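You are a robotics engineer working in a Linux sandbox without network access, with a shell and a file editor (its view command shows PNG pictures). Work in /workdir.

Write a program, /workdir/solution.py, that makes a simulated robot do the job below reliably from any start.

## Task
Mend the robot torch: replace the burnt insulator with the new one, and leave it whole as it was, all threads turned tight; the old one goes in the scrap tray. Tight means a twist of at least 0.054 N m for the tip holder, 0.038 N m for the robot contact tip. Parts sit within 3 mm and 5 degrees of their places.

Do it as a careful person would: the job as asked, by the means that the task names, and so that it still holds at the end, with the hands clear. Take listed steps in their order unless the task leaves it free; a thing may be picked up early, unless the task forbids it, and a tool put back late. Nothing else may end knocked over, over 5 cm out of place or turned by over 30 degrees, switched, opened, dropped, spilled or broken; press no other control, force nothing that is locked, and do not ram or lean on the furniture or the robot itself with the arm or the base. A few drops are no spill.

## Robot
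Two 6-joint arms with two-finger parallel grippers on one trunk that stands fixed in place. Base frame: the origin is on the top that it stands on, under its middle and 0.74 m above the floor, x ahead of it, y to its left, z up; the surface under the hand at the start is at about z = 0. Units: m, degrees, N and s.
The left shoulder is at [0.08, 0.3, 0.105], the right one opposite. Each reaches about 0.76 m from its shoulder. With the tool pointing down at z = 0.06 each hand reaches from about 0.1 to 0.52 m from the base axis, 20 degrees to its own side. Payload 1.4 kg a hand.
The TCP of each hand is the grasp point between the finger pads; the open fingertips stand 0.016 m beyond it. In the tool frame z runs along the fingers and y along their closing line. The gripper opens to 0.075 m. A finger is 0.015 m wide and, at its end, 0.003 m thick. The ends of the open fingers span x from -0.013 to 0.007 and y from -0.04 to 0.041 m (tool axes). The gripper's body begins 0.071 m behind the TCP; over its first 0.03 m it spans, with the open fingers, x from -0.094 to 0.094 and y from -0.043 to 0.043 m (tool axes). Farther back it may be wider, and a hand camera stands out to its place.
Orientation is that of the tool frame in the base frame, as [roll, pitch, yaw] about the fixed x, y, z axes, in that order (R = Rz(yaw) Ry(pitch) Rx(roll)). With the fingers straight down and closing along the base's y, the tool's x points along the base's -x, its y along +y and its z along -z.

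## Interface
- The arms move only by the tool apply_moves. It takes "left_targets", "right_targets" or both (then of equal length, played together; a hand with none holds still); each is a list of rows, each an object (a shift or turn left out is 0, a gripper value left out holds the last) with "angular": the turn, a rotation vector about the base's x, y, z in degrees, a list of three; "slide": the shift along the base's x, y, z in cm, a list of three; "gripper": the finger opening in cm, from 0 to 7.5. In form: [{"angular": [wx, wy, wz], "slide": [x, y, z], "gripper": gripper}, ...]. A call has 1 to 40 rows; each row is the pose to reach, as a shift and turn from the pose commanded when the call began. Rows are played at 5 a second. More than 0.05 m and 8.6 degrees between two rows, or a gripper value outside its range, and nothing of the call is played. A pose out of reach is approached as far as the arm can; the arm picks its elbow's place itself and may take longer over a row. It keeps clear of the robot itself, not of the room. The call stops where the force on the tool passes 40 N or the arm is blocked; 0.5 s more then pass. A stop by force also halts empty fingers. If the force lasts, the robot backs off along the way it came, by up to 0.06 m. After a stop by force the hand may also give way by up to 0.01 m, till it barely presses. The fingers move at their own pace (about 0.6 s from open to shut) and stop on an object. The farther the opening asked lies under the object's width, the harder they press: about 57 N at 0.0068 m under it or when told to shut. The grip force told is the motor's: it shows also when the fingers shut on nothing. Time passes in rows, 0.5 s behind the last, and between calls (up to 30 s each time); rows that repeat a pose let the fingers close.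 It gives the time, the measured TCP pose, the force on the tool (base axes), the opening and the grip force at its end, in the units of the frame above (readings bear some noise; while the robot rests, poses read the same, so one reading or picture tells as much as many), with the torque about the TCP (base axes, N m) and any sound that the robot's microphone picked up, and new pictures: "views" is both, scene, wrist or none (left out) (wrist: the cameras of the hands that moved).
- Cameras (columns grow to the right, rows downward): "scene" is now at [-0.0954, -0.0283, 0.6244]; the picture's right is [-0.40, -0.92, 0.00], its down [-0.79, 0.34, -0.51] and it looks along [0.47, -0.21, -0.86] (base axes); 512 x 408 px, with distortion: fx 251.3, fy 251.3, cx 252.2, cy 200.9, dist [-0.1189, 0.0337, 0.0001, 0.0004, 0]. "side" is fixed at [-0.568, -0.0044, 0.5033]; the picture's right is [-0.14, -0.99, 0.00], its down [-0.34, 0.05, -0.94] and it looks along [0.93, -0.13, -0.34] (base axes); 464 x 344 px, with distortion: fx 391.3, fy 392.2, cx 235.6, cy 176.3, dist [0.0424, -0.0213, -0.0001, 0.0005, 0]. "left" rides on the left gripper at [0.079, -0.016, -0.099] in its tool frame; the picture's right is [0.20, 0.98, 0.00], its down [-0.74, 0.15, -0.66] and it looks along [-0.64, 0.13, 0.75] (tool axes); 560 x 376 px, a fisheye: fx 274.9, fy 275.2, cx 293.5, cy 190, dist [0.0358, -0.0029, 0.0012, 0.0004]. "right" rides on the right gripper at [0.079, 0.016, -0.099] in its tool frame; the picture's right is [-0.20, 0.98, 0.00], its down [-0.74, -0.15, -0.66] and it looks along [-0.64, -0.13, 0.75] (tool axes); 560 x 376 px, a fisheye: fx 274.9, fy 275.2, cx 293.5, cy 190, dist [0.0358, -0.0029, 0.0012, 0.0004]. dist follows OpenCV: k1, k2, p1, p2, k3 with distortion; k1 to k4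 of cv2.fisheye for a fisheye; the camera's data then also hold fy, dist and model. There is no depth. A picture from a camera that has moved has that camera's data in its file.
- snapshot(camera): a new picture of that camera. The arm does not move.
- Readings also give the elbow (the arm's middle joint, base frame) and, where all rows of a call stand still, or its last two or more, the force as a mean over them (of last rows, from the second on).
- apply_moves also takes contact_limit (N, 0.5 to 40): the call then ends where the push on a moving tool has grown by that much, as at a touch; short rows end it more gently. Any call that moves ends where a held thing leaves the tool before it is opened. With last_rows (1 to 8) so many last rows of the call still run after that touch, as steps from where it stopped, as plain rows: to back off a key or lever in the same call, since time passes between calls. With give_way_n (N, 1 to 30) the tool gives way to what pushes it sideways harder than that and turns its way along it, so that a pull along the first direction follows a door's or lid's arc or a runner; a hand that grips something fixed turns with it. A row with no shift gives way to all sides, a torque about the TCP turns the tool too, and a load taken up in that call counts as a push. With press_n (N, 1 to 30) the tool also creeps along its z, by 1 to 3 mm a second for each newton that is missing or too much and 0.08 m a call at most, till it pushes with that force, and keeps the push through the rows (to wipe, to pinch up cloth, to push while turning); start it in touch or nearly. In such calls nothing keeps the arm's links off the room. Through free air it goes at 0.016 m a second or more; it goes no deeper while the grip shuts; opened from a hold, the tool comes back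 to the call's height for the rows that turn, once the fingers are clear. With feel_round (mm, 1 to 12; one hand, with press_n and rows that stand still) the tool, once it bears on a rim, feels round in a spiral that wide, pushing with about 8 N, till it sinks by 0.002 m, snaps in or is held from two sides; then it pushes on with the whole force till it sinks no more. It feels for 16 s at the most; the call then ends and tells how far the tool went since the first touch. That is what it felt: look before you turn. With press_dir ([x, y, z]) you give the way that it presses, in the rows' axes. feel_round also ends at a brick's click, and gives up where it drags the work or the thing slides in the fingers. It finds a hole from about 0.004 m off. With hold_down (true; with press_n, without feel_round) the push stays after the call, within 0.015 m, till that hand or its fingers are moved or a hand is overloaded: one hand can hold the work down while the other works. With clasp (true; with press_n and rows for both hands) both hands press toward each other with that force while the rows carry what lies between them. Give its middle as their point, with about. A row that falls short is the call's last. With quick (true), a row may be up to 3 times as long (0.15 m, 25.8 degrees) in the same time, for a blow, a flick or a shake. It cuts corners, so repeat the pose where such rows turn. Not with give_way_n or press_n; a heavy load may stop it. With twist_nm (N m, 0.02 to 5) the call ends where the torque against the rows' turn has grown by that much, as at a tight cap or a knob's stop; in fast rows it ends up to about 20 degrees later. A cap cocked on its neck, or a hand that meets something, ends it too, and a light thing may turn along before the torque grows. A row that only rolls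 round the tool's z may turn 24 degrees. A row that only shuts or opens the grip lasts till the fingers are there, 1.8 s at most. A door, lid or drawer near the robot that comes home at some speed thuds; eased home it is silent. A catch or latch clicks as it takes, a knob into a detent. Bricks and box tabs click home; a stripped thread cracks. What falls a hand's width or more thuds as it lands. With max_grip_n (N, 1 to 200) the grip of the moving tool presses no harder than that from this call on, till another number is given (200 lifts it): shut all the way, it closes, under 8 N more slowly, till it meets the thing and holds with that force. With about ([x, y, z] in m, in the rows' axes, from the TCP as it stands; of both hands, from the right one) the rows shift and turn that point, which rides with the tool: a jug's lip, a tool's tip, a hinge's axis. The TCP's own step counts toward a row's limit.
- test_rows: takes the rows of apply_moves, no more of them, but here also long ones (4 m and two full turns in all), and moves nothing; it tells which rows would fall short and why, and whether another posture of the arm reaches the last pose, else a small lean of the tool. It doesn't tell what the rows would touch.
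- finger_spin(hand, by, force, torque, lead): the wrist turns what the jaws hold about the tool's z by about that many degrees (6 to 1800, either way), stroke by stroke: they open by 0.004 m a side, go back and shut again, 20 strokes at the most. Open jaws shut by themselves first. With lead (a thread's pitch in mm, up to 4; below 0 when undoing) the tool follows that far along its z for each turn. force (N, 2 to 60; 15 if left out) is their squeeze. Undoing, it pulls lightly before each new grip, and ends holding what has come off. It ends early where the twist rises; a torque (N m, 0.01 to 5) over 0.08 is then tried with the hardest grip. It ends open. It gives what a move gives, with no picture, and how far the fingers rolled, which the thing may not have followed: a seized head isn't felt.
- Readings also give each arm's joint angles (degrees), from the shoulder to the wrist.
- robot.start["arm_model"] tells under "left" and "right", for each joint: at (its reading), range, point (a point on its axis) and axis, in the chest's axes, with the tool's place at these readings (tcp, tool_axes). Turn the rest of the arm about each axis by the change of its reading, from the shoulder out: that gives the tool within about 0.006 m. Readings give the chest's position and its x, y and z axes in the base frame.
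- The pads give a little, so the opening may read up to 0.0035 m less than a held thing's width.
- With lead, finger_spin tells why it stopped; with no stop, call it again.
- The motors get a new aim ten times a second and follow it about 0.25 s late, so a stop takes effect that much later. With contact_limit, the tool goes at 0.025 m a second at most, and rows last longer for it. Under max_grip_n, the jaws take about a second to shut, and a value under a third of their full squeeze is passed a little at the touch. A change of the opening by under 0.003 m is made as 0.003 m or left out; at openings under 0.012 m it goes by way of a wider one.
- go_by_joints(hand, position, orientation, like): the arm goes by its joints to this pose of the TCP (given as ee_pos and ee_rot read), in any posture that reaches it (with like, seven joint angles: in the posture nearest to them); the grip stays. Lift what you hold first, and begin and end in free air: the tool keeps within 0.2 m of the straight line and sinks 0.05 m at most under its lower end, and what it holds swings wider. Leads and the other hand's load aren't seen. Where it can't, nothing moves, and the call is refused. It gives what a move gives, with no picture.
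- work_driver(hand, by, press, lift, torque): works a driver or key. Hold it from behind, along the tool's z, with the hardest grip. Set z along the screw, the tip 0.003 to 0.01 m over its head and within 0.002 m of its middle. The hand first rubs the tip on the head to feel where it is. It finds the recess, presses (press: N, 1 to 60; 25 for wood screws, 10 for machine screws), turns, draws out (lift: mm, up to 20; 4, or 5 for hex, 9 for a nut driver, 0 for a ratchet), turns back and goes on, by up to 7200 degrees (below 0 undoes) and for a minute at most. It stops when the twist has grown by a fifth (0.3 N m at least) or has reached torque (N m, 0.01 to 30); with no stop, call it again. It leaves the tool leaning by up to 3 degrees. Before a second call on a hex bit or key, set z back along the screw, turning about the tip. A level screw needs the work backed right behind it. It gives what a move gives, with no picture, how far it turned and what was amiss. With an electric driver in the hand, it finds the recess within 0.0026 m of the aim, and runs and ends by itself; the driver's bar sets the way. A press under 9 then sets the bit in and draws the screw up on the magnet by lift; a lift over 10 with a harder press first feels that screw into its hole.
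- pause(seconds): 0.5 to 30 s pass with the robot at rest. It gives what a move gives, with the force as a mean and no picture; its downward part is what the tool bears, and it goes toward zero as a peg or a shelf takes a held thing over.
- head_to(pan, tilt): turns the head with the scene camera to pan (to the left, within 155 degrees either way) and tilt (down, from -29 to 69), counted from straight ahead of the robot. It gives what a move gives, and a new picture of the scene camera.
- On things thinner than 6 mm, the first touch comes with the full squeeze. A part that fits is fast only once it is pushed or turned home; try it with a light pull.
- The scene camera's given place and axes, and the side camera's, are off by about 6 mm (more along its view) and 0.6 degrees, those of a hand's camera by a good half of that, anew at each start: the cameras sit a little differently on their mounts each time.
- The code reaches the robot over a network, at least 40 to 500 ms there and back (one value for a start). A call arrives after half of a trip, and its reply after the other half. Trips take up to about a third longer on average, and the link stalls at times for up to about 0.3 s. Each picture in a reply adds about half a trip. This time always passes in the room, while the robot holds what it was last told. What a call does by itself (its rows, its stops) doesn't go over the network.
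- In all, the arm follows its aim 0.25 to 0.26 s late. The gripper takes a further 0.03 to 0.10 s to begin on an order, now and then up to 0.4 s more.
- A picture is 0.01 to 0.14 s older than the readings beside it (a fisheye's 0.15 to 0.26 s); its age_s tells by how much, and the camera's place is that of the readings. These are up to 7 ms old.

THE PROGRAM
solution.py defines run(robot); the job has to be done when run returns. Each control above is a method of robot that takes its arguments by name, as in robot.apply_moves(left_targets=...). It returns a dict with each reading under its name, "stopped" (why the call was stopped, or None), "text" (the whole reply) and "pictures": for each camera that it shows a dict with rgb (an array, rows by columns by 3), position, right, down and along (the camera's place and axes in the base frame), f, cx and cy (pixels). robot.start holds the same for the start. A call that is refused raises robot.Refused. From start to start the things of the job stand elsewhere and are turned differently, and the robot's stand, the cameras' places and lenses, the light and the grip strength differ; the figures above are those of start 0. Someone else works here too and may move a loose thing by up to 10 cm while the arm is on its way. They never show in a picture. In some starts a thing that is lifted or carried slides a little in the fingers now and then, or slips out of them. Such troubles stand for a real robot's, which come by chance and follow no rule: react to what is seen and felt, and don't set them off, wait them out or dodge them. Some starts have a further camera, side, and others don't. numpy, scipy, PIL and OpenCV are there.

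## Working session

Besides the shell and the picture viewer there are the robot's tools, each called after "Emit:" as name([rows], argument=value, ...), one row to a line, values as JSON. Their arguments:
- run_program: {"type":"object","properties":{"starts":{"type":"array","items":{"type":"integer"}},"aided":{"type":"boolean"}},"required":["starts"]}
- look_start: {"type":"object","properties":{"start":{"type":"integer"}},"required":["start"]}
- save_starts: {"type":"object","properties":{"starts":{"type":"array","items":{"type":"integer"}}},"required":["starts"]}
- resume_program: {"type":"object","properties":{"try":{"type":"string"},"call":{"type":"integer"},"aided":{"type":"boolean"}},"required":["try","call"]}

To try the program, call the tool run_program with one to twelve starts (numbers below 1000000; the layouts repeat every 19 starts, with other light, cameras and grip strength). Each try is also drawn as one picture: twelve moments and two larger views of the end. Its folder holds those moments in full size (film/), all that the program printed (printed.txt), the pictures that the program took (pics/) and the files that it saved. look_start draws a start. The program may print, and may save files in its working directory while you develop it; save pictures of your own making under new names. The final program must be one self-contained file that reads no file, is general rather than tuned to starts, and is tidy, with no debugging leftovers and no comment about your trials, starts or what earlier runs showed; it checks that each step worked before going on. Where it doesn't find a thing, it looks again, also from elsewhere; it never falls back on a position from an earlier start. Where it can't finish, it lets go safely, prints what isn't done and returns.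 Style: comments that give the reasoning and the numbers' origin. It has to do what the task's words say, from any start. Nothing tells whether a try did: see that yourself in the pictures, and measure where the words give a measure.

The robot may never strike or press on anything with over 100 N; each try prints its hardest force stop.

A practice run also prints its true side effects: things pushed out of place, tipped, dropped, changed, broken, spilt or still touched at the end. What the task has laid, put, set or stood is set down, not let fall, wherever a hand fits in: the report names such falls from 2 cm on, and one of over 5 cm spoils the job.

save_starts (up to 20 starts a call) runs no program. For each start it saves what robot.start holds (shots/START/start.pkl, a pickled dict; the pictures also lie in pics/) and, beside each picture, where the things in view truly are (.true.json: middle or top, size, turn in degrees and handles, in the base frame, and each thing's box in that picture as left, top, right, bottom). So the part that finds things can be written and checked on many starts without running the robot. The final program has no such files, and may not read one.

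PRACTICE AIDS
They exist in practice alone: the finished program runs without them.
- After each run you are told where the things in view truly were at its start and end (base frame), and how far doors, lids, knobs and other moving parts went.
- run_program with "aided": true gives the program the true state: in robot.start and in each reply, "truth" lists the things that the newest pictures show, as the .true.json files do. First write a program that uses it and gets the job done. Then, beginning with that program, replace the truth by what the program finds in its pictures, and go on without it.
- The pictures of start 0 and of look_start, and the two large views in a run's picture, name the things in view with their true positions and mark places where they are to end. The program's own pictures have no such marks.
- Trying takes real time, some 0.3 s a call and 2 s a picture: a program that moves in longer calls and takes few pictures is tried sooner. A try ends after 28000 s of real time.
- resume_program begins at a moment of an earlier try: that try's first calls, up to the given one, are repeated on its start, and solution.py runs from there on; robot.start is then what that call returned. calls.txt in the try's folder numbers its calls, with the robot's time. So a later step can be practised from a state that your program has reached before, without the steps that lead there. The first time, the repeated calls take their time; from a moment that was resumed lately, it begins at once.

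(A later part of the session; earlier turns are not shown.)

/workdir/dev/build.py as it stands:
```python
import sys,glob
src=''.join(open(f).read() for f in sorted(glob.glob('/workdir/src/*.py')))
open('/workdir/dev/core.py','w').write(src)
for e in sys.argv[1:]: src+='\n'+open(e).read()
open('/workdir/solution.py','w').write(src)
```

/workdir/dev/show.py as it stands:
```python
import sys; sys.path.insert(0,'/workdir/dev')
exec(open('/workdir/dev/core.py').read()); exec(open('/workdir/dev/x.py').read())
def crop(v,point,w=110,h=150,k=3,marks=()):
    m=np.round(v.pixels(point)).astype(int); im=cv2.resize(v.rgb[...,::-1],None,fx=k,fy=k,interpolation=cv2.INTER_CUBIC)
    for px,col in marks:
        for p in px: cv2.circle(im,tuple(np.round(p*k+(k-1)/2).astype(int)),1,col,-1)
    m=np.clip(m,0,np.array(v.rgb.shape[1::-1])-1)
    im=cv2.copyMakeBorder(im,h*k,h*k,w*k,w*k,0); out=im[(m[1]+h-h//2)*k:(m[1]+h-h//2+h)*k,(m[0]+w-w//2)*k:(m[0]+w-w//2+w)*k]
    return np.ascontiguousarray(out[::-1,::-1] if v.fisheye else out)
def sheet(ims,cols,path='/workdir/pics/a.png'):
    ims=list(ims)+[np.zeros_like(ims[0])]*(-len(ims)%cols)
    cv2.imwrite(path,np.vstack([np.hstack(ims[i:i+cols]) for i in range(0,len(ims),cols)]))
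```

```bash
cd /workdir && wc -l src/*.py dev/x.py dev/build.py dev/show.py && cat src/a_geom.py src/b_hand.py
```

```text
  227 src/a_geom.py
  153 src/b_hand.py
  190 src/c_calib.py
  103 src/d_shape.py
  202 src/e_room.py
  652 src/f_job.py
   88 dev/x.py
    5 dev/build.py
   12 dev/show.py
 1632 total
import itertools

import cv2
import numpy as np
from scipy.ndimage import distance_transform_edt, gaussian_filter1d, map_coordinates
from scipy.spatial import cKDTree
from scipy.spatial.transform import Rotation

MM = 0.001
UP = np.array([0.0, 0.0, 1.0])


class Trouble(Exception):
    """A step did not work out; the message says which."""


class Astray(Trouble):
    """A part is not where it should be: out of the fingers, or off its place. It can be looked for."""


# ---------------------------------------------------------------- geometry

def turn(degrees):
    """Rotation matrices of rotation vectors in degrees."""
    return Rotation.from_rotvec(np.array(degrees, float), degrees=True).as_matrix()


def turn_of(matrix):
    return Rotation.from_matrix(matrix).as_rotvec(degrees=True)


def unit(v):
    v = np.asarray(v, float)
    return v / (np.linalg.norm(v, axis=-1, keepdims=True) + 1e-12)


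def norm(v):
    return float(np.linalg.norm(v))


def heading(degrees):
    return np.array([np.cos(np.radians(degrees)), np.sin(np.radians(degrees)), 0.0])


def bearing(v):
    return float(np.degrees(np.arctan2(v[1], v[0])))


def angle_between(a, b):
    return float(np.degrees(np.arccos(np.clip(unit(a) @ unit(b), -1, 1))))


def wrap(degrees):
    return (degrees + 180.0) % 360.0 - 180.0


def at_height(point, z):
    return np.array([point[0], point[1], z])


def tool_axes(yaw, lean=0.0, toward=None):
    """Fingers down, the camera looking along `yaw`; then leant so the tips point out along `toward`."""
    toward = yaw if toward is None else toward
    return turn(heading(toward - 90) * lean) @ turn(UP * yaw) @ np.diag([-1.0, 1.0, -1.0])


class Chain:
    """An arm's nominal kinematics over its six real joints (the model's third one is a dummy)."""

    JOINTS = [0, 1, 3, 4, 5, 6]

    def __init__(self, start, side):
        model = start["arm_model"][side]
        chest, axes = np.array(start["chest position"]), np.array(start["chest axes"]).T
        self.home = np.array(model["at"])[self.JOINTS]
        self.low, self.high = np.array(model["range"])[self.JOINTS].T
        self.points = chest + np.array(model["point"])[self.JOINTS] @ axes.T
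        self.axes = unit(np.array(model["axis"])[self.JOINTS] @ axes.T)
        self.tcp = chest + axes @ model["tcp"]
        self.tool = Rotation.from_matrix(axes @ np.array(model["tool_axes"]).T).as_matrix()
        self.shift(np.eye(3), np.zeros(3))

    def shift(self, R, t):
        """Turn and shift the whole arm."""
        self.points, self.axes = self.points @ R.T + t, self.axes @ R.T
        self.tcp, self.tool = R @ self.tcp + t, R @ self.tool
        self.foot = at_height(self.points[0], 0.0)
        self._cross = np.array([np.cross(np.eye(3), a) for a in self.axes])

    def frames(self, q):
        """TCP, tool axes, and a point and the axis of each joint, for rows of joint angles."""
        a = np.radians(np.atleast_2d(q) - self.home)[:, :, None, None]
        steps = np.eye(3) + np.sin(a) * self._cross + (1 - np.cos(a)) * (self._cross @ self._cross)
        R, t = np.tile(np.eye(3), (len(a), 1, 1)), np.zeros((len(a), 3))
        points, axes = [], []
        for k in range(6):
            points.append(R @ self.points[k] + t)
            axes.append(R @ self.axes[k])
            R = R @ steps[:, k]
            t = points[-1] - R @ self.points[k]
        return R @ self.tcp + t, R @ self.tool, np.stack(points, 1), np.stack(axes, 1)

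    def pose(self, q):
        p, R, _, _ = self.frames(q)
        return (p[0], R[0]) if np.ndim(q) == 1 else (p, R)

    def jacobian(self, q):
        """Shift (m) and turn (rad) of the tool per degree of each joint."""
        p, R, points, axes = self.frames(q)
        J = np.concatenate([np.cross(axes, p[:, None] - points), axes], 2).transpose(0, 2, 1)
        return p, R, np.radians(J)

    def solve(self, p, R, seed=None):
        """Joint angles for rows of poses (Newton's method); NaN where there is no solution."""
        p = np.atleast_2d(p)
        R = np.broadcast_to(R, (len(p), 3, 3))
        if seed is None:
            # The elbow-up posture, swung toward the target and rolled like it.
            q = np.tile([0.0, 5.0, 100.0, 60.0, 90.0, 0.0], (len(p), 1))
            out = p - self.foot
            swing = np.degrees(np.arctan2(out[:, 1], out[:, 0]))
            yaw = np.degrees(np.arctan2(-R[:, 0, 1], R[:, 1, 1]))
            q[:, 0] = swing * np.sign(self.axes[0, 2])
            q[:, 5] = wrap(yaw - swing) * -np.sign(self.axes[5] @ self.tool[:, 2])
        else:
            q = np.array(np.broadcast_to(seed, (len(p), 6)), float)
        for _ in range(25):
            now_p, now_R, J = self.jacobian(q)
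            miss = np.c_[p - now_p, np.radians(turn_of(R @ now_R.transpose(0, 2, 1)))]
            solved = np.abs(miss).max(1) < 1e-6
            if solved.all():
                break
            Jt = J.transpose(0, 2, 1)
            step = np.linalg.solve(Jt @ J + 1e-10 * np.eye(6), Jt @ miss[:, :, None])[:, :, 0]
            q += step * np.minimum(1, 20 / (np.abs(step).max(1, keepdims=True) + 1e-9))
        q[~solved] = np.nan
        return q


class View:
    """One picture with its lens and its camera's pose (columns of R: right, down, along)."""

    def __init__(self, picture):
        self.rgb = np.asarray(picture["rgb"])
        self.focal = np.array([picture["f"], picture.get("fy", picture["f"])], float)
        self.centre = np.array([picture["cx"], picture["cy"]], float)
        self.dist = np.r_[picture.get("dist", []), np.zeros(5)][:5]
        self.fisheye = picture.get("model") == "fisheye"
        self.hidden = np.zeros(self.rgb.shape[:2], bool)  # where the hand is in the way
        self.p = np.array(picture["position"], float)
        self.R = Rotation.from_matrix(np.array([picture[k] for k in ("right", "down", "along")]).T).as_matrix()

    def _spread(self, angle):
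        s, k = angle * angle, self.dist
        return 1 + s * (k[0] + s * (k[1] + s * (k[2] + s * k[3])))

    def _bend(self, xy):
        k1, k2, p1, p2, k3 = self.dist
        x, y = xy[..., 0], xy[..., 1]
        s = x * x + y * y
        radial = 1 + s * (k1 + s * (k2 + s * k3))
        return np.stack([x * radial + 2 * p1 * x * y + p2 * (s + 2 * x * x),
                         y * radial + 2 * p2 * x * y + p1 * (s + 2 * y * y)], -1)

    def lens(self, local):
        """Pixels of points given in the camera's axes."""
        if self.fisheye:
            r = np.hypot(local[..., 0], local[..., 1]) + 1e-12
            angle = np.arctan2(r, local[..., 2])
            return self.centre + self.focal * local[..., :2] * (angle * self._spread(angle) / r)[..., None]
        return self.centre + self.focal * self._bend(local[..., :2] / np.maximum(local[..., 2:], 1e-3))

    def pixels(self, points):
        return self.lens((np.asarray(points, float) - self.p) @ self.R)

    def local_rays(self, pixels):
        seen = (np.asarray(pixels, float) - self.centre) / self.focal
        if self.fisheye:
            r = np.linalg.norm(seen, axis=-1, keepdims=True) + 1e-12
            angle = r
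            for _ in range(8):
                angle = r / self._spread(angle)
            return np.concatenate([seen * np.sin(angle) / r, np.cos(angle)], -1)
        xy = seen
        for _ in range(20):
            xy = xy + seen - self._bend(xy)
        return unit(np.concatenate([xy, np.ones_like(xy[..., :1])], -1))

    def rays(self, pixels):
        return self.local_rays(pixels) @ self.R.T

    def on_plane(self, pixels, z):
        """Where the rays of these pixels meet the level z."""
        rays = self.rays(pixels)
        return self.p + rays * (z - self.p[2]) / np.minimum(rays[..., 2:], -1e-3)

    def shows(self, pixels, margin=3):
        """Inside the picture and, in a fisheye, inside its image circle (about 290 px across from the middle)."""
        h, w = self.rgb.shape[:2]
        u, v = pixels[..., 0], pixels[..., 1]
        inside = (u >= margin) & (v >= margin) & (u < w - margin) & (v < h - margin)
        if self.fisheye:
            inside &= np.linalg.norm((pixels - self.centre) / self.focal, axis=-1) < 1.05
        return inside


def sample(image, pixels):
    """Bilinear values of a float image at an array of pixels; colour images give a last axis."""
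    where = [pixels[..., 1], pixels[..., 0]]
    if image.ndim == 2:
        return map_coordinates(image, where, order=1, mode="nearest")
    return np.stack([map_coordinates(image[..., c], where, order=1, mode="nearest")
                     for c in range(image.shape[2])], -1)


def peak(values, offsets):
    """Place (refined by a parabola) and height of each row's maximum."""
    k = np.clip(values.argmax(1), 1, len(offsets) - 2)
    a, b, c = (values[np.arange(len(k)), k + d] for d in (-1, 0, 1))
    shift = np.clip(0.5 * (a - c) / np.minimum(a - 2 * b + c, -1e-9), -1, 1)
    return offsets[k] + shift * (offsets[1] - offsets[0]), b


def slopes(function, x, step):
    """Value and Jacobian of a vector function by forward differences."""
    value = function(x)
    return value, np.stack([(function(x + step * e) - value) / step for e in np.eye(len(x))], -1)


# ---------------------------------------------------------------- the arm

class Hand:
    """One arm, moved in terms of its true (calibrated) pose.

    The joints rest about half a degree behind their aim, on the side that they came from, so the
    aim is led by that much in each joint's direction of travel and brought back at the end. What
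    they still miss by (a load, an error in the gravity balance) is learnt from move to move.
    """

    FRICTION = np.array([0.40, 0.52, 0.52, 0.42, 0.42, 0.42])  # degrees of lag, from joint readings
    PLAY = 0.12  # degrees by which the first joint's link trails its motor, from pictures
    MARGIN = 1.5  # degrees kept from the joints' ends, room for the lead
    # The camera's nominal place and axes (right, down, along) on the left gripper; the right is mirrored.
    CAMERA_AT = np.array([79.0, -16.4, -99.4]) * MM
    CAMERA_AXES = np.array([[0.2029, 0.9792, 0.0], [-0.7386, 0.1530, -0.6566], [-0.6430, 0.1332, 0.7542]]).T

    def __init__(self, robot, side):
        self.robot, self.side = robot, side
        self.motors = Chain(robot.start, side)  # as the robot reckons
        self.chain = Chain(robot.start, side)  # as it stands in the room
        self.offset = np.zeros(6)  # true joint angles less the motors' readings
        self.mount = np.zeros(6)  # the camera's error on the gripper: mm and degrees
        self.sag = np.zeros(6)
        self.slack = 0.0  # where the first joint stands in its play, -1 to 1
        self.motor = None
        self._read(robot.start)
        self.aim = self.motor

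    def _read(self, reply):
        """Take the readings. Pose and joints are each rounded, so both go into the motor angles."""
        get = lambda name: np.array(reply[f"{self.side}_{name}"], float)
        q = get("joint angles")[Chain.JOINTS]
        p, R, J = (a[0] for a in self.motors.jacobian(q))
        read_R = Rotation.from_euler("xyz", get("ee_rot"), degrees=True).as_matrix()
        weight = np.r_[[1 / (0.08 * MM)] * 3, [1 / np.radians(0.04)] * 3]
        miss = np.r_[get("ee_pos") - p, np.radians(turn_of(read_R @ R.T))] * weight
        A = J * weight[:, None]
        q = q + np.linalg.solve(A.T @ A + np.eye(6) / 0.04 ** 2, A.T @ miss)
        if self.motor is not None:
            self.slack = float(np.clip(self.slack + (q[0] - self.motor[0]) / self.PLAY, -1, 1))
        self.motor = q
        self.q = q - np.eye(6)[0] * self.PLAY * self.slack
        self.force, self.torque = get("contact_force"), get("torque")
        self.width = float(get("grip_width"))
        self.reply = reply

    def pose(self, q=None):
        return self.chain.pose((self.q if q is None else q) + self.offset)

    def yaw(self):
        return bearing(self.pose()[1][:, 1]) - 90

    def joints_for(self, p, R, margin=MARGIN):
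        """Joint angles for rows of true poses; NaN for those out of reach."""
        q = self.chain.solve(p, R) - self.offset
        with np.errstate(invalid="ignore"):
            q[~((q > self.chain.low + margin) & (q < self.chain.high - margin)).all(1)] = np.nan
        return q

    def reaches(self, p, R):
        return bool(np.isfinite(self.joints_for(p, R)).all())

    def leant(self, p, R):
        """R, leant outward as far as the arm needs to reach p (a steep hand reaches neither high nor far)."""
        Rs = turn(np.arange(0, 45, 3.0)[:, None] * heading(bearing(p - self.chain.foot) - 90)) @ R
        reached = np.isfinite(self.joints_for(np.tile(p, (len(Rs), 1)), Rs)[:, 0])
        return Rs[reached.argmax()] if reached.any() else None

    def camera(self, mount=None):
        """The camera's place and axes in the tool frame."""
        mount = self.mount if mount is None else mount
        flip = np.array([1.0, 1.0 if self.side == "left" else -1.0, 1.0])
        axes = Rotation.from_matrix(flip[:, None] * self.CAMERA_AXES * flip[[1, 0, 2]]).as_matrix()
        return self.CAMERA_AT * flip + mount[:3] * MM, turn(mount[3:]) @ axes

    def send(self, aims, opening=None, **options):
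        """Play rows of motor aims. Returns why the robot stopped them, if it did."""
        path = [self.aim]
        for aim in aims:
            (p0, p1), (R0, R1) = self.motors.pose(np.array([path[-1], aim]))
            parts = int(max(norm(p1 - p0) / 0.045, norm(turn_of(R1 @ R0.T)) / 8.3)) + 1  # a row's limits
            path += list(np.linspace(path[-1], aim, parts + 1)[1:])
        p, R = self.motors.pose(np.array(path))
        for first in range(0, len(path) - 1, 40):
            last = min(first + 40, len(path) - 1)
            rows = [{"slide": ((p[k] - p[first]) * 100).tolist(), "angular": turn_of(R[k] @ R[first].T).tolist()}
                    for k in range(first + 1, last + 1)]
            if opening is not None:
                rows[0]["gripper"] = float(opening * 100)
            reply = self.robot.apply_moves(**{f"{self.side}_targets": rows}, **options)
            self._read(reply)
            if reply["stopped"]:
                self.aim = self.motor
                return reply["stopped"]
            self.aim = path[last]
        return None

    def follow(self, path, free=True, **options):
        """Run along rows of joint angles, leading each joint against its friction. `free`: touching nothing."""
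        lead, aims = np.zeros(6), []
        for before, q in zip(np.vstack([self.q, path]), path):
            lead = np.clip(lead + (q - before) / 0.07, -1, 1)
            aims.append(q + self.sag + lead * self.FRICTION)
        stopped = self.send(aims + [aims[-1], path[-1] + self.sag], **options)
        if free and not stopped:
            self.sag = np.clip(self.sag + 0.4 * (path[-1] - self.q) * (np.abs(lead) == 1), -1, 1)
        return stopped

    def line(self, p, R, step, start=None):
        """Joint angles along the straight way to a true pose, `step` metres a row; NaN where out of reach."""
        p0, R0 = self.pose() if start is None else start
        spin = turn_of(R @ R0.T)
        count = int(max(norm(p - p0) / step, norm(spin) / 7.5)) + 1
        f = np.arange(1, count + 1)[:, None] / count
        return self.joints_for(p0 + f * (p - p0), turn(f * spin) @ R0, margin=-1.0)

    def move(self, p, R, step=0.015, **options):
        path = self.line(p, R, step)
        if not np.isfinite(path).all():
            raise Trouble("a pose on the way is out of the arm's reach")
        return self.follow(path, **options)

    def settle(self, p, R, point, within=0.5 * MM, tries=6):
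        """Nudge the arm till a point of the tool is where this pose puts it. Each nudge scatters by about 0.7 mm."""
        for _ in range(tries):
            now_p, now_R = self.pose()
            miss = now_p - p + (now_R - R) @ point
            if norm(miss[:2]) < within and abs(miss[2]) < 2 * within and norm(turn_of(R @ now_R.T)) < 0.8:
                break
            self.move(p, R)
            within *= 1.1

    def grip(self, opening, force=None):
        options = {} if force is None else {"max_grip_n": force}
        self.send([self.aim], opening, **options)

    def look(self):
        """A picture from the hand's camera at rest, posed by the calibrated arm."""
        self.send([self.aim], views="wrist")
        pictures = self.reply["pictures"] or self.robot.snapshot(camera=self.side)["pictures"]
        view = View(pictures[self.side])
        view.q, view.width = self.q, self.width
        self.place(view)
        return view

    def place(self, view):
        view.tool_p, view.tool_R = self.pose(view.q)
        at, axes = self.camera()
        view.p, view.R = view.tool_p + view.tool_R @ at, view.tool_R @ axes
        view.hidden = gripper_mask(self, view, 1)
```

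```bash
cd /workdir && cat src/c_calib.py src/d_shape.py
```

```text
# ---------------------------------------------------------------- calibration

# A finger's outline as the hand's camera sees it, in mm: tool x, y beyond half the opening, tool z.
# Corners 0-2 run up its outer edge, 3-5 up its inner one; triangulated from pictures at several openings.
FINGER = np.array([[5.73, 2.89, 14.83], [5.79, 7.56, -11.74], [5.99, 22.27, -47.61],
                   [5.22, 0.49, 16.71], [-6.54, -0.38, 14.19], [-54.07, 2.40, -38.47]]) * MM
FINGER_EDGES = [(0, 1, 8), (1, 2, 14), (4, 3, 3), (5, 4, 20), (3, 0, 1)]  # from, to, samples
# The hull of a finger with the rail behind it, a little generous, for masking it in pictures.
FINGER_HULL = np.array([[6.5, 0, 17], [6.5, 3.5, 17], [-7.5, 0, 17], [-7.5, 3.5, 17], [7, 0, -55], [7, 27, -55],
                        [-68, 0, -55], [-68, 27, -55], [-68, 0, -75], [0, 0, -75], [0, 30, -75]]) * MM


def finger_outline(hand, view, mount):
    """Pixels along both fingers' outlines, and their outward normals."""
    points, ahead = [], []
    for side in (-1, 1):
        corners = FINGER * [1, side, 1] + [0, side * view.width / 2, 0]
        for a, b, count in FINGER_EDGES:
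            points.append(np.linspace(corners[a], corners[b], count + 2)[1:-1])
            ahead.append(points[-1] + side * 1e-3 * (corners[b] - corners[a]))
    at, axes = hand.camera(mount)
    pixels, further = (view.lens((np.vstack(x) - at) @ axes) for x in (points, ahead))
    along = unit(further - pixels)
    return pixels, np.c_[along[:, 1], -along[:, 0]]


def gripper_mask(hand, view, grow=3):
    """True where the hand itself hides the view."""
    at, axes = hand.camera()
    mask = np.zeros(view.rgb.shape[:2], np.uint8)
    rail = np.array([[x, y, z] for x in (-0.085, 0.0) for y in np.linspace(-0.055, 0.055, 7) for z in (-0.058, -0.1)])
    for body in [FINGER_HULL * [1, s, 1] + [0, s * view.width / 2, 0] for s in (-1, 1)] + [rail]:
        pixels = view.lens((body - at) @ axes)
        cv2.fillConvexPoly(mask, cv2.convexHull(np.round(pixels).astype(np.int32)), 1)
    return cv2.dilate(mask, np.ones((2 * grow + 1, 2 * grow + 1))) > 0


def grey_of(view):
    return cv2.GaussianBlur(view.rgb.astype(np.float32).mean(2), (0, 0), 0.7)


def guess_mount(hand, views):
    """The camera's shift on its mount, by trying all within 10 mm: dark fingers on a lighter ground."""
    shifts = np.stack(np.meshgrid(*[np.arange(-10, 10.1, 0.8)] * 3), -1).reshape(-1, 3)
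    score = np.zeros(len(shifts))
    for view in views:
        level = np.log(grey_of(view) + 8)
        gx, gy = cv2.Sobel(level, cv2.CV_32F, 1, 0) / 8, cv2.Sobel(level, cv2.CV_32F, 0, 1) / 8
        normals = finger_outline(hand, view, np.zeros(6))[1]
        pixels, J = slopes(lambda s: finger_outline(hand, view, np.r_[s, 0, 0, 0])[0], np.zeros(3), 1.0)
        u, v = np.round(pixels + np.einsum("ndk,ck->cnd", J, shifts)).astype(int).transpose(2, 0, 1)
        u, v = np.clip(u, 0, level.shape[1] - 1), np.clip(v, 0, level.shape[0] - 1)
        score += np.clip(gx[v, u] * normals[:, 0] + gy[v, u] * normals[:, 1], -0.02, 0.1).mean(1)
    return np.r_[shifts[score.argmax()], 0, 0, 0]


def finger_edges(hand, view, mount, reach):
    """The fingers' edges as found near their expected place: pixels, normals, and which are sound."""
    pixels, normals = finger_outline(hand, view, mount)
    offsets = np.arange(-reach - 2, reach + 2.01, 0.25)
    profile = sample(grey_of(view), pixels[:, None] + offsets[:, None] * normals[:, None])
    shift, rise = peak(4 * gaussian_filter1d(profile, 2, axis=1, order=1)[:, 8:-8], offsets[8:-8])
    return pixels + shift[:, None] * normals, normals, (rise > 2) & (np.abs(shift) < reach - 0.2)


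def match_features(hand, views):
    """Points of the room seen in three or more views: (view, point, pixel) of each sighting, and the points."""
    sift = cv2.SIFT_create(1200, contrastThreshold=0.015, enable_precise_upscale=True)
    found = []
    for view in views:
        grey = view.rgb.astype(np.float32).mean(2)
        grey = np.clip(grey * 230 / np.percentile(grey, 98), 0, 255).astype(np.uint8)
        grid = np.dstack(np.meshgrid(np.arange(grey.shape[1]), np.arange(grey.shape[0])))
        free = view.shows(grid, 4) & ~gripper_mask(hand, view, 6)
        keys, descriptors = sift.detectAndCompute(grey, free.astype(np.uint8))
        pixels = np.array([k.pt for k in keys]).reshape(-1, 2)
        found.append((pixels, view.local_rays(pixels), descriptors))
    parent = {}

    def root(key):
        while parent.setdefault(key, key) != key:
            key = parent[key]
        return key

    for i, j in itertools.combinations(range(len(views)), 2):
        if min(len(found[i][0]), len(found[j][0])) < 15:
            continue
        pairs = np.array([(m.queryIdx, m.trainIdx) for m, second in
                          cv2.BFMatcher().knnMatch(found[i][2], found[j][2], k=2)
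                          if m.distance < 0.75 * second.distance]).reshape(-1, 2).astype(int)
        a, b = found[i][1][pairs[:, 0]], found[j][1][pairs[:, 1]]
        # First by the poses as read (good to some degrees), then by the pair's own epipolar geometry.
        across = unit(np.cross(views[j].p - views[i].p, a @ views[i].R.T))
        near = np.abs((across * (b @ views[j].R.T)).sum(1)) < 0.15
        pairs, a, b = pairs[near], a[near], b[near]
        if len(pairs) < 15:
            continue
        E, agree = cv2.findEssentialMat(a[:, :2] / a[:, 2:], b[:, :2] / b[:, 2:], np.eye(3), cv2.USAC_MAGSAC,
                                        0.999, 0.003)
        if E is not None and agree.sum() >= 12:
            for m, n in pairs[agree[:, 0] > 0]:
                parent[root((i, m))] = root((j, n))
    tracks = {}
    for key in list(parent):
        tracks.setdefault(root(key), []).append(key)
    sightings, points = [], []
    for track in tracks.values():
        if len(track) < 3 or len({i for i, _ in track}) < len(track):
            continue
        eyes = np.array([views[i].p for i, _ in track])
        rays = np.array([views[i].R @ found[i][1][k] for i, k in track])
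        across = np.eye(3) - rays[:, :, None] * rays[:, None, :]
        point = eyes[0] + rays[0]  # far away, where the rays are all but parallel
        if np.linalg.eigvalsh(across.sum(0))[0] > 2e-3:
            point = np.linalg.solve(across.sum(0), np.einsum("nij,nj->i", across, eyes))
        if ((point - eyes) * rays).sum(1).min() > 0.04:
            sightings += [(i, len(points), *found[i][0][k]) for i, k in track]
            points.append(point)
    sightings = np.array(sightings).reshape(-1, 4)
    return sightings[:, 0].astype(int), sightings[:, 1].astype(int), sightings[:, 2:], np.array(points)


def calibrate(hand, views):
    """Find the joints' offsets and the camera's mount by a bundle adjustment over the views.

    The room's features tie the camera to the joints, the fingers' outlines tie it to the tool.
    Each view's joints may differ a little from the model (play and sag). Returns the points of
    the room and how well the result is known at the TCP.
    """
    hand.mount = guess_mount(hand, [v for v in views if v.width > 0.04][:4])
    for view in views:
        hand.place(view)
    seen_in, which, seen_at, points = match_features(hand, views)
    if len(points) < 25:
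        raise Trouble("the hand's camera found too little to calibrate the arm on")
    n = len(views)
    joints = np.array([v.q for v in views])
    spread = np.r_[[0.01, 0.6, 0.6, 2.0, 2.0, 3.0], [3.5] * 3, [0.3] * 3, [0.06, 0.03, 0.03, 0.05, 0.07, 0.05] * n]
    x = np.r_[hand.offset, hand.mount, np.zeros(6 * n)]
    noise = 0.4  # px

    def misses(x, points):
        p, R = hand.chain.pose(joints + x[:6] + x[12:].reshape(n, 6))
        at, axes = hand.camera(x[6:12])
        local = np.einsum("nji,nj->ni", (R @ axes)[seen_in], points[which] - (p + R @ at)[seen_in])
        return views[0].lens(local) - seen_at

    for round_ in range(16):
        tolerance = max(0.7, 12 * 0.6 ** round_)
        miss = misses(x, points)
        weight = (1 / np.sqrt(1 + (miss ** 2).sum(1) / tolerance ** 2) / noise)[:, None, None]
        shared = np.stack([misses(x + 1e-4 * e, points) - miss for e in np.eye(len(x))[:12]], -1) / 1e-4 * weight
        Jx = np.zeros((len(miss), 2, len(x)))
        Jx[:, :, :12] = shared
        for k in range(6):
            Jx[np.arange(len(miss)), :, 12 + 6 * seen_in + k] = shared[:, :, k]
        Jp = np.stack([misses(x, points + 1e-6 * e) - miss for e in np.eye(3)], -1) / 1e-6 * weight
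        miss = miss * weight[:, 0]
        flat = Jx.reshape(-1, len(x))
        H, g = flat.T @ flat + np.diag(spread ** -2.0), flat.T @ miss.ravel() + x / spread ** 2
        # The outline's errors are mostly the model's, the same in every view, so the views share one weight.
        fingers = [v for v in views if v.width > 0.04]
        for view in fingers:
            edge, normals, sound = finger_edges(hand, view, x[6:12], 4 if round_ < 3 else 2)
            off, J = slopes(lambda m: ((finger_outline(hand, view, m)[0] - edge) * normals).sum(1), x[6:12], 1e-3)
            w = sound / (1 + (off / (2.0 if round_ < 3 else 0.5)) ** 2) / (0.3 ** 2 * len(fingers))
            H[6:12, 6:12] += J.T @ (J * w[:, None])
            g[6:12] += J.T @ (off * w)
        # The points are eliminated (Schur complement), each lightly held where it is.
        V = np.tile(np.eye(3), (len(points), 1, 1)) * 100.0
        W, gp = np.zeros((len(points), 3, len(x))), np.zeros((len(points), 3))
        np.add.at(V, which, Jp.transpose(0, 2, 1) @ Jp)
        np.add.at(W, which, Jp.transpose(0, 2, 1) @ Jx)
        np.add.at(gp, which, np.einsum("nki,nk->ni", Jp, miss))
        Vi = np.linalg.inv(V)
        VW = Vi @ W
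        S = H - W.reshape(-1, len(x)).T @ VW.reshape(-1, len(x))
        step = -np.linalg.solve(S, g - np.einsum("nia,ni->a", VW, gp))
        x += step
        points = points - np.einsum("nij,nj->ni", Vi, gp) - VW @ step
    hand.offset, hand.mount = x[:6], x[6:12]
    for view, own in zip(views, x[12:].reshape(n, 6)):
        view.q = view.q + own
        hand.place(view)
    error = np.linalg.norm(misses(x, points), axis=1)
    sound = np.bincount(which, error < 1.0, len(points)) >= 3
    doubt = np.sqrt(np.diag(np.linalg.inv(S))[:12])
    return points[sound], doubt, float(np.median(error))


# ---------------------------------------------------------------- round parts in pictures

class Shape:
    """A round part's edges, in mm from its foot: flanks (z0, r0, z1, r1) and rims (z, r, which arc)."""

    ARCS = {"near": (-70, 70), "far": (110, 250), "all": (0, 345)}

    def __init__(self, flanks=(), rims=()):
        self.flanks = np.zeros((0, 3))  # height, radius, slope
        for z0, r0, z1, r1 in flanks:
            f = np.linspace(0, 1, int((z1 - z0) / 2) + 3)[1:-1, None]
            slope = (r1 - r0) / (z1 - z0)
            self.flanks = np.vstack([self.flanks, [z0 * MM, r0 * MM, slope] + f * [z1 - z0, r1 - r0, 0] * MM])
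        self.rims = np.array([(z * MM, r * MM, np.radians(a)) for z, r, arc in rims
                              for a in np.linspace(*self.ARCS[arc], 24 if arc == "all" else 11)]).reshape(-1, 3)

    def edges(self, eye, foot, axis):
        """Points on the edges as seen from `eye`, and the edges' directions there."""
        height = (eye - foot) @ axis
        toward = eye - foot - height * axis
        x = unit(toward)
        y = np.cross(axis, x)
        z, r, slope = np.tile(self.flanks, (2, 1)).T
        # A flank's outline is where its normal stands square to the line of sight.
        graze = np.arccos(np.clip((r - slope * (z - height)) / max(norm(toward), 1e-6), -1, 1))
        angle = np.r_[graze * np.repeat([-1, 1], len(self.flanks)), self.rims[:, 2]][:, None]
        out, around = np.cos(angle) * x + np.sin(angle) * y, np.cos(angle) * y - np.sin(angle) * x
        points = foot + np.r_[z, self.rims[:, 0]][:, None] * axis + np.r_[r, self.rims[:, 1]][:, None] * out
        return points, np.vstack([axis + slope[:, None] * out[:len(z)], around[len(z):]])

    def outline(self, view, foot, axis):
        points, along = self.edges(view.p, foot, axis)
        pixels = view.pixels(points)
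        along = unit(view.pixels(points + 1e-4 * along) - pixels)
        return pixels, np.c_[along[:, 1], -along[:, 0]]


def tones(view):
    """The picture as lightness and two colour differences, scaled so that exposure matters little."""
    if not hasattr(view, "tones"):
        rgb = cv2.GaussianBlur(view.rgb.astype(np.float32), (0, 0), 0.6)
        r, g, b = np.moveaxis(rgb / np.percentile(rgb[::4, ::4].mean(2), 75), 2, 0)
        view.tones = np.dstack([(r + g + b) / 3, r - g, 0.7 * ((r + g) / 2 - b)]).astype(np.float32)
    return view.tones


def unhidden(view, pixels):
    """Which pixels lie in the picture and clear of the hand."""
    u, v = np.clip(np.round(pixels), 0, np.array(view.rgb.shape[1::-1]) - 1).astype(int).T
    return view.shows(pixels) & ~view.hidden[v, u].T


def find_edges(view, pixels, normals, reach):
    """The strongest edge within `reach` of each pixel, along its normal: offsets and strengths."""
    offsets = np.arange(-reach - 2, reach + 2.01, 0.25)
    along = np.c_[-normals[:, 1], normals[:, 0]]
    line = pixels[:, None] + offsets[:, None] * normals[:, None]
    profile = sum(sample(tones(view), line + k * along[:, None]) for k in (-1, 0, 1)) / 3
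    rise = np.linalg.norm(4 * gaussian_filter1d(profile, 2, axis=1, order=1), axis=2)[:, 8:-8]
    shift, strength = peak(rise, offsets[8:-8])
    return shift, np.where(np.abs(shift) < reach - 0.2, strength, 0.0)


def search_shape(views, shape, foot, shifts, axis=UP):
    """How well the pictures' edges agree with the shape at each of the shifted places."""
    total, count = np.zeros(len(shifts)), np.zeros(len(shifts))
    for view in views:
        soft = cv2.GaussianBlur(tones(view), (0, 0), 1.0)
        gx, gy = cv2.Sobel(soft, cv2.CV_32F, 1, 0) / 8, cv2.Sobel(soft, cv2.CV_32F, 0, 1) / 8
        nx, ny = shape.outline(view, foot, axis)[1].T[:, :, None]
        pixels = view.pixels(shape.edges(view.p, foot, axis)[0] + shifts[:, None])
        seen = unhidden(view, pixels)
        u, v = np.moveaxis(np.where(seen[..., None], np.round(pixels), 0).astype(int), 2, 0)
        across = np.linalg.norm(gx[v, u] * nx + gy[v, u] * ny, axis=2)
        lengthwise = np.linalg.norm(gy[v, u] * nx - gx[v, u] * ny, axis=2)
        total += (np.clip(across - lengthwise, -0.02, 0.05) * seen).sum(1)
        count += seen.sum(1)
    return total / (count + 20) / 0.05


def fit_shape(views, shape, placed, spread, reaches=(4, 3, 2, 2, 1.5)):
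    """Fit the numbers x, each about 0 within its `spread`, for which placed(x) = (foot, axis) suits the pictures.

    Returns x, its standard errors, and the share of the visible outline that was found on an edge.
    """
    spread = np.array(spread, float)
    x = np.zeros(len(spread))
    for reach in reaches:
        H, g, found, shown = np.diag(spread ** -2), -x / spread ** 2, 0, 0
        for view in views:
            pixels, normals = shape.outline(view, *placed(x))
            shift, strength = find_edges(view, pixels, normals, reach)
            J = slopes(lambda y: (shape.outline(view, *placed(y))[0] * normals).sum(1), x, 1e-3)[1]
            seen = unhidden(view, pixels)
            weight = seen * np.clip(strength / 0.05 - 0.3, 0, 1) / (1 + (shift / (reach / 3)) ** 2)
            # Neighbouring samples err alike, so each counts as a pixel's worth rather than a third's.
            H += J.T @ (J * weight[:, None])
            g += J.T @ (shift * weight)
            found, shown = found + (seen & (strength > 0.02) & (np.abs(shift) < 1)).sum(), shown + seen.sum()
        x = x + np.linalg.solve(H, g)
    return x, np.sqrt(np.diag(np.linalg.inv(H))), found / (shown + 5)
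```

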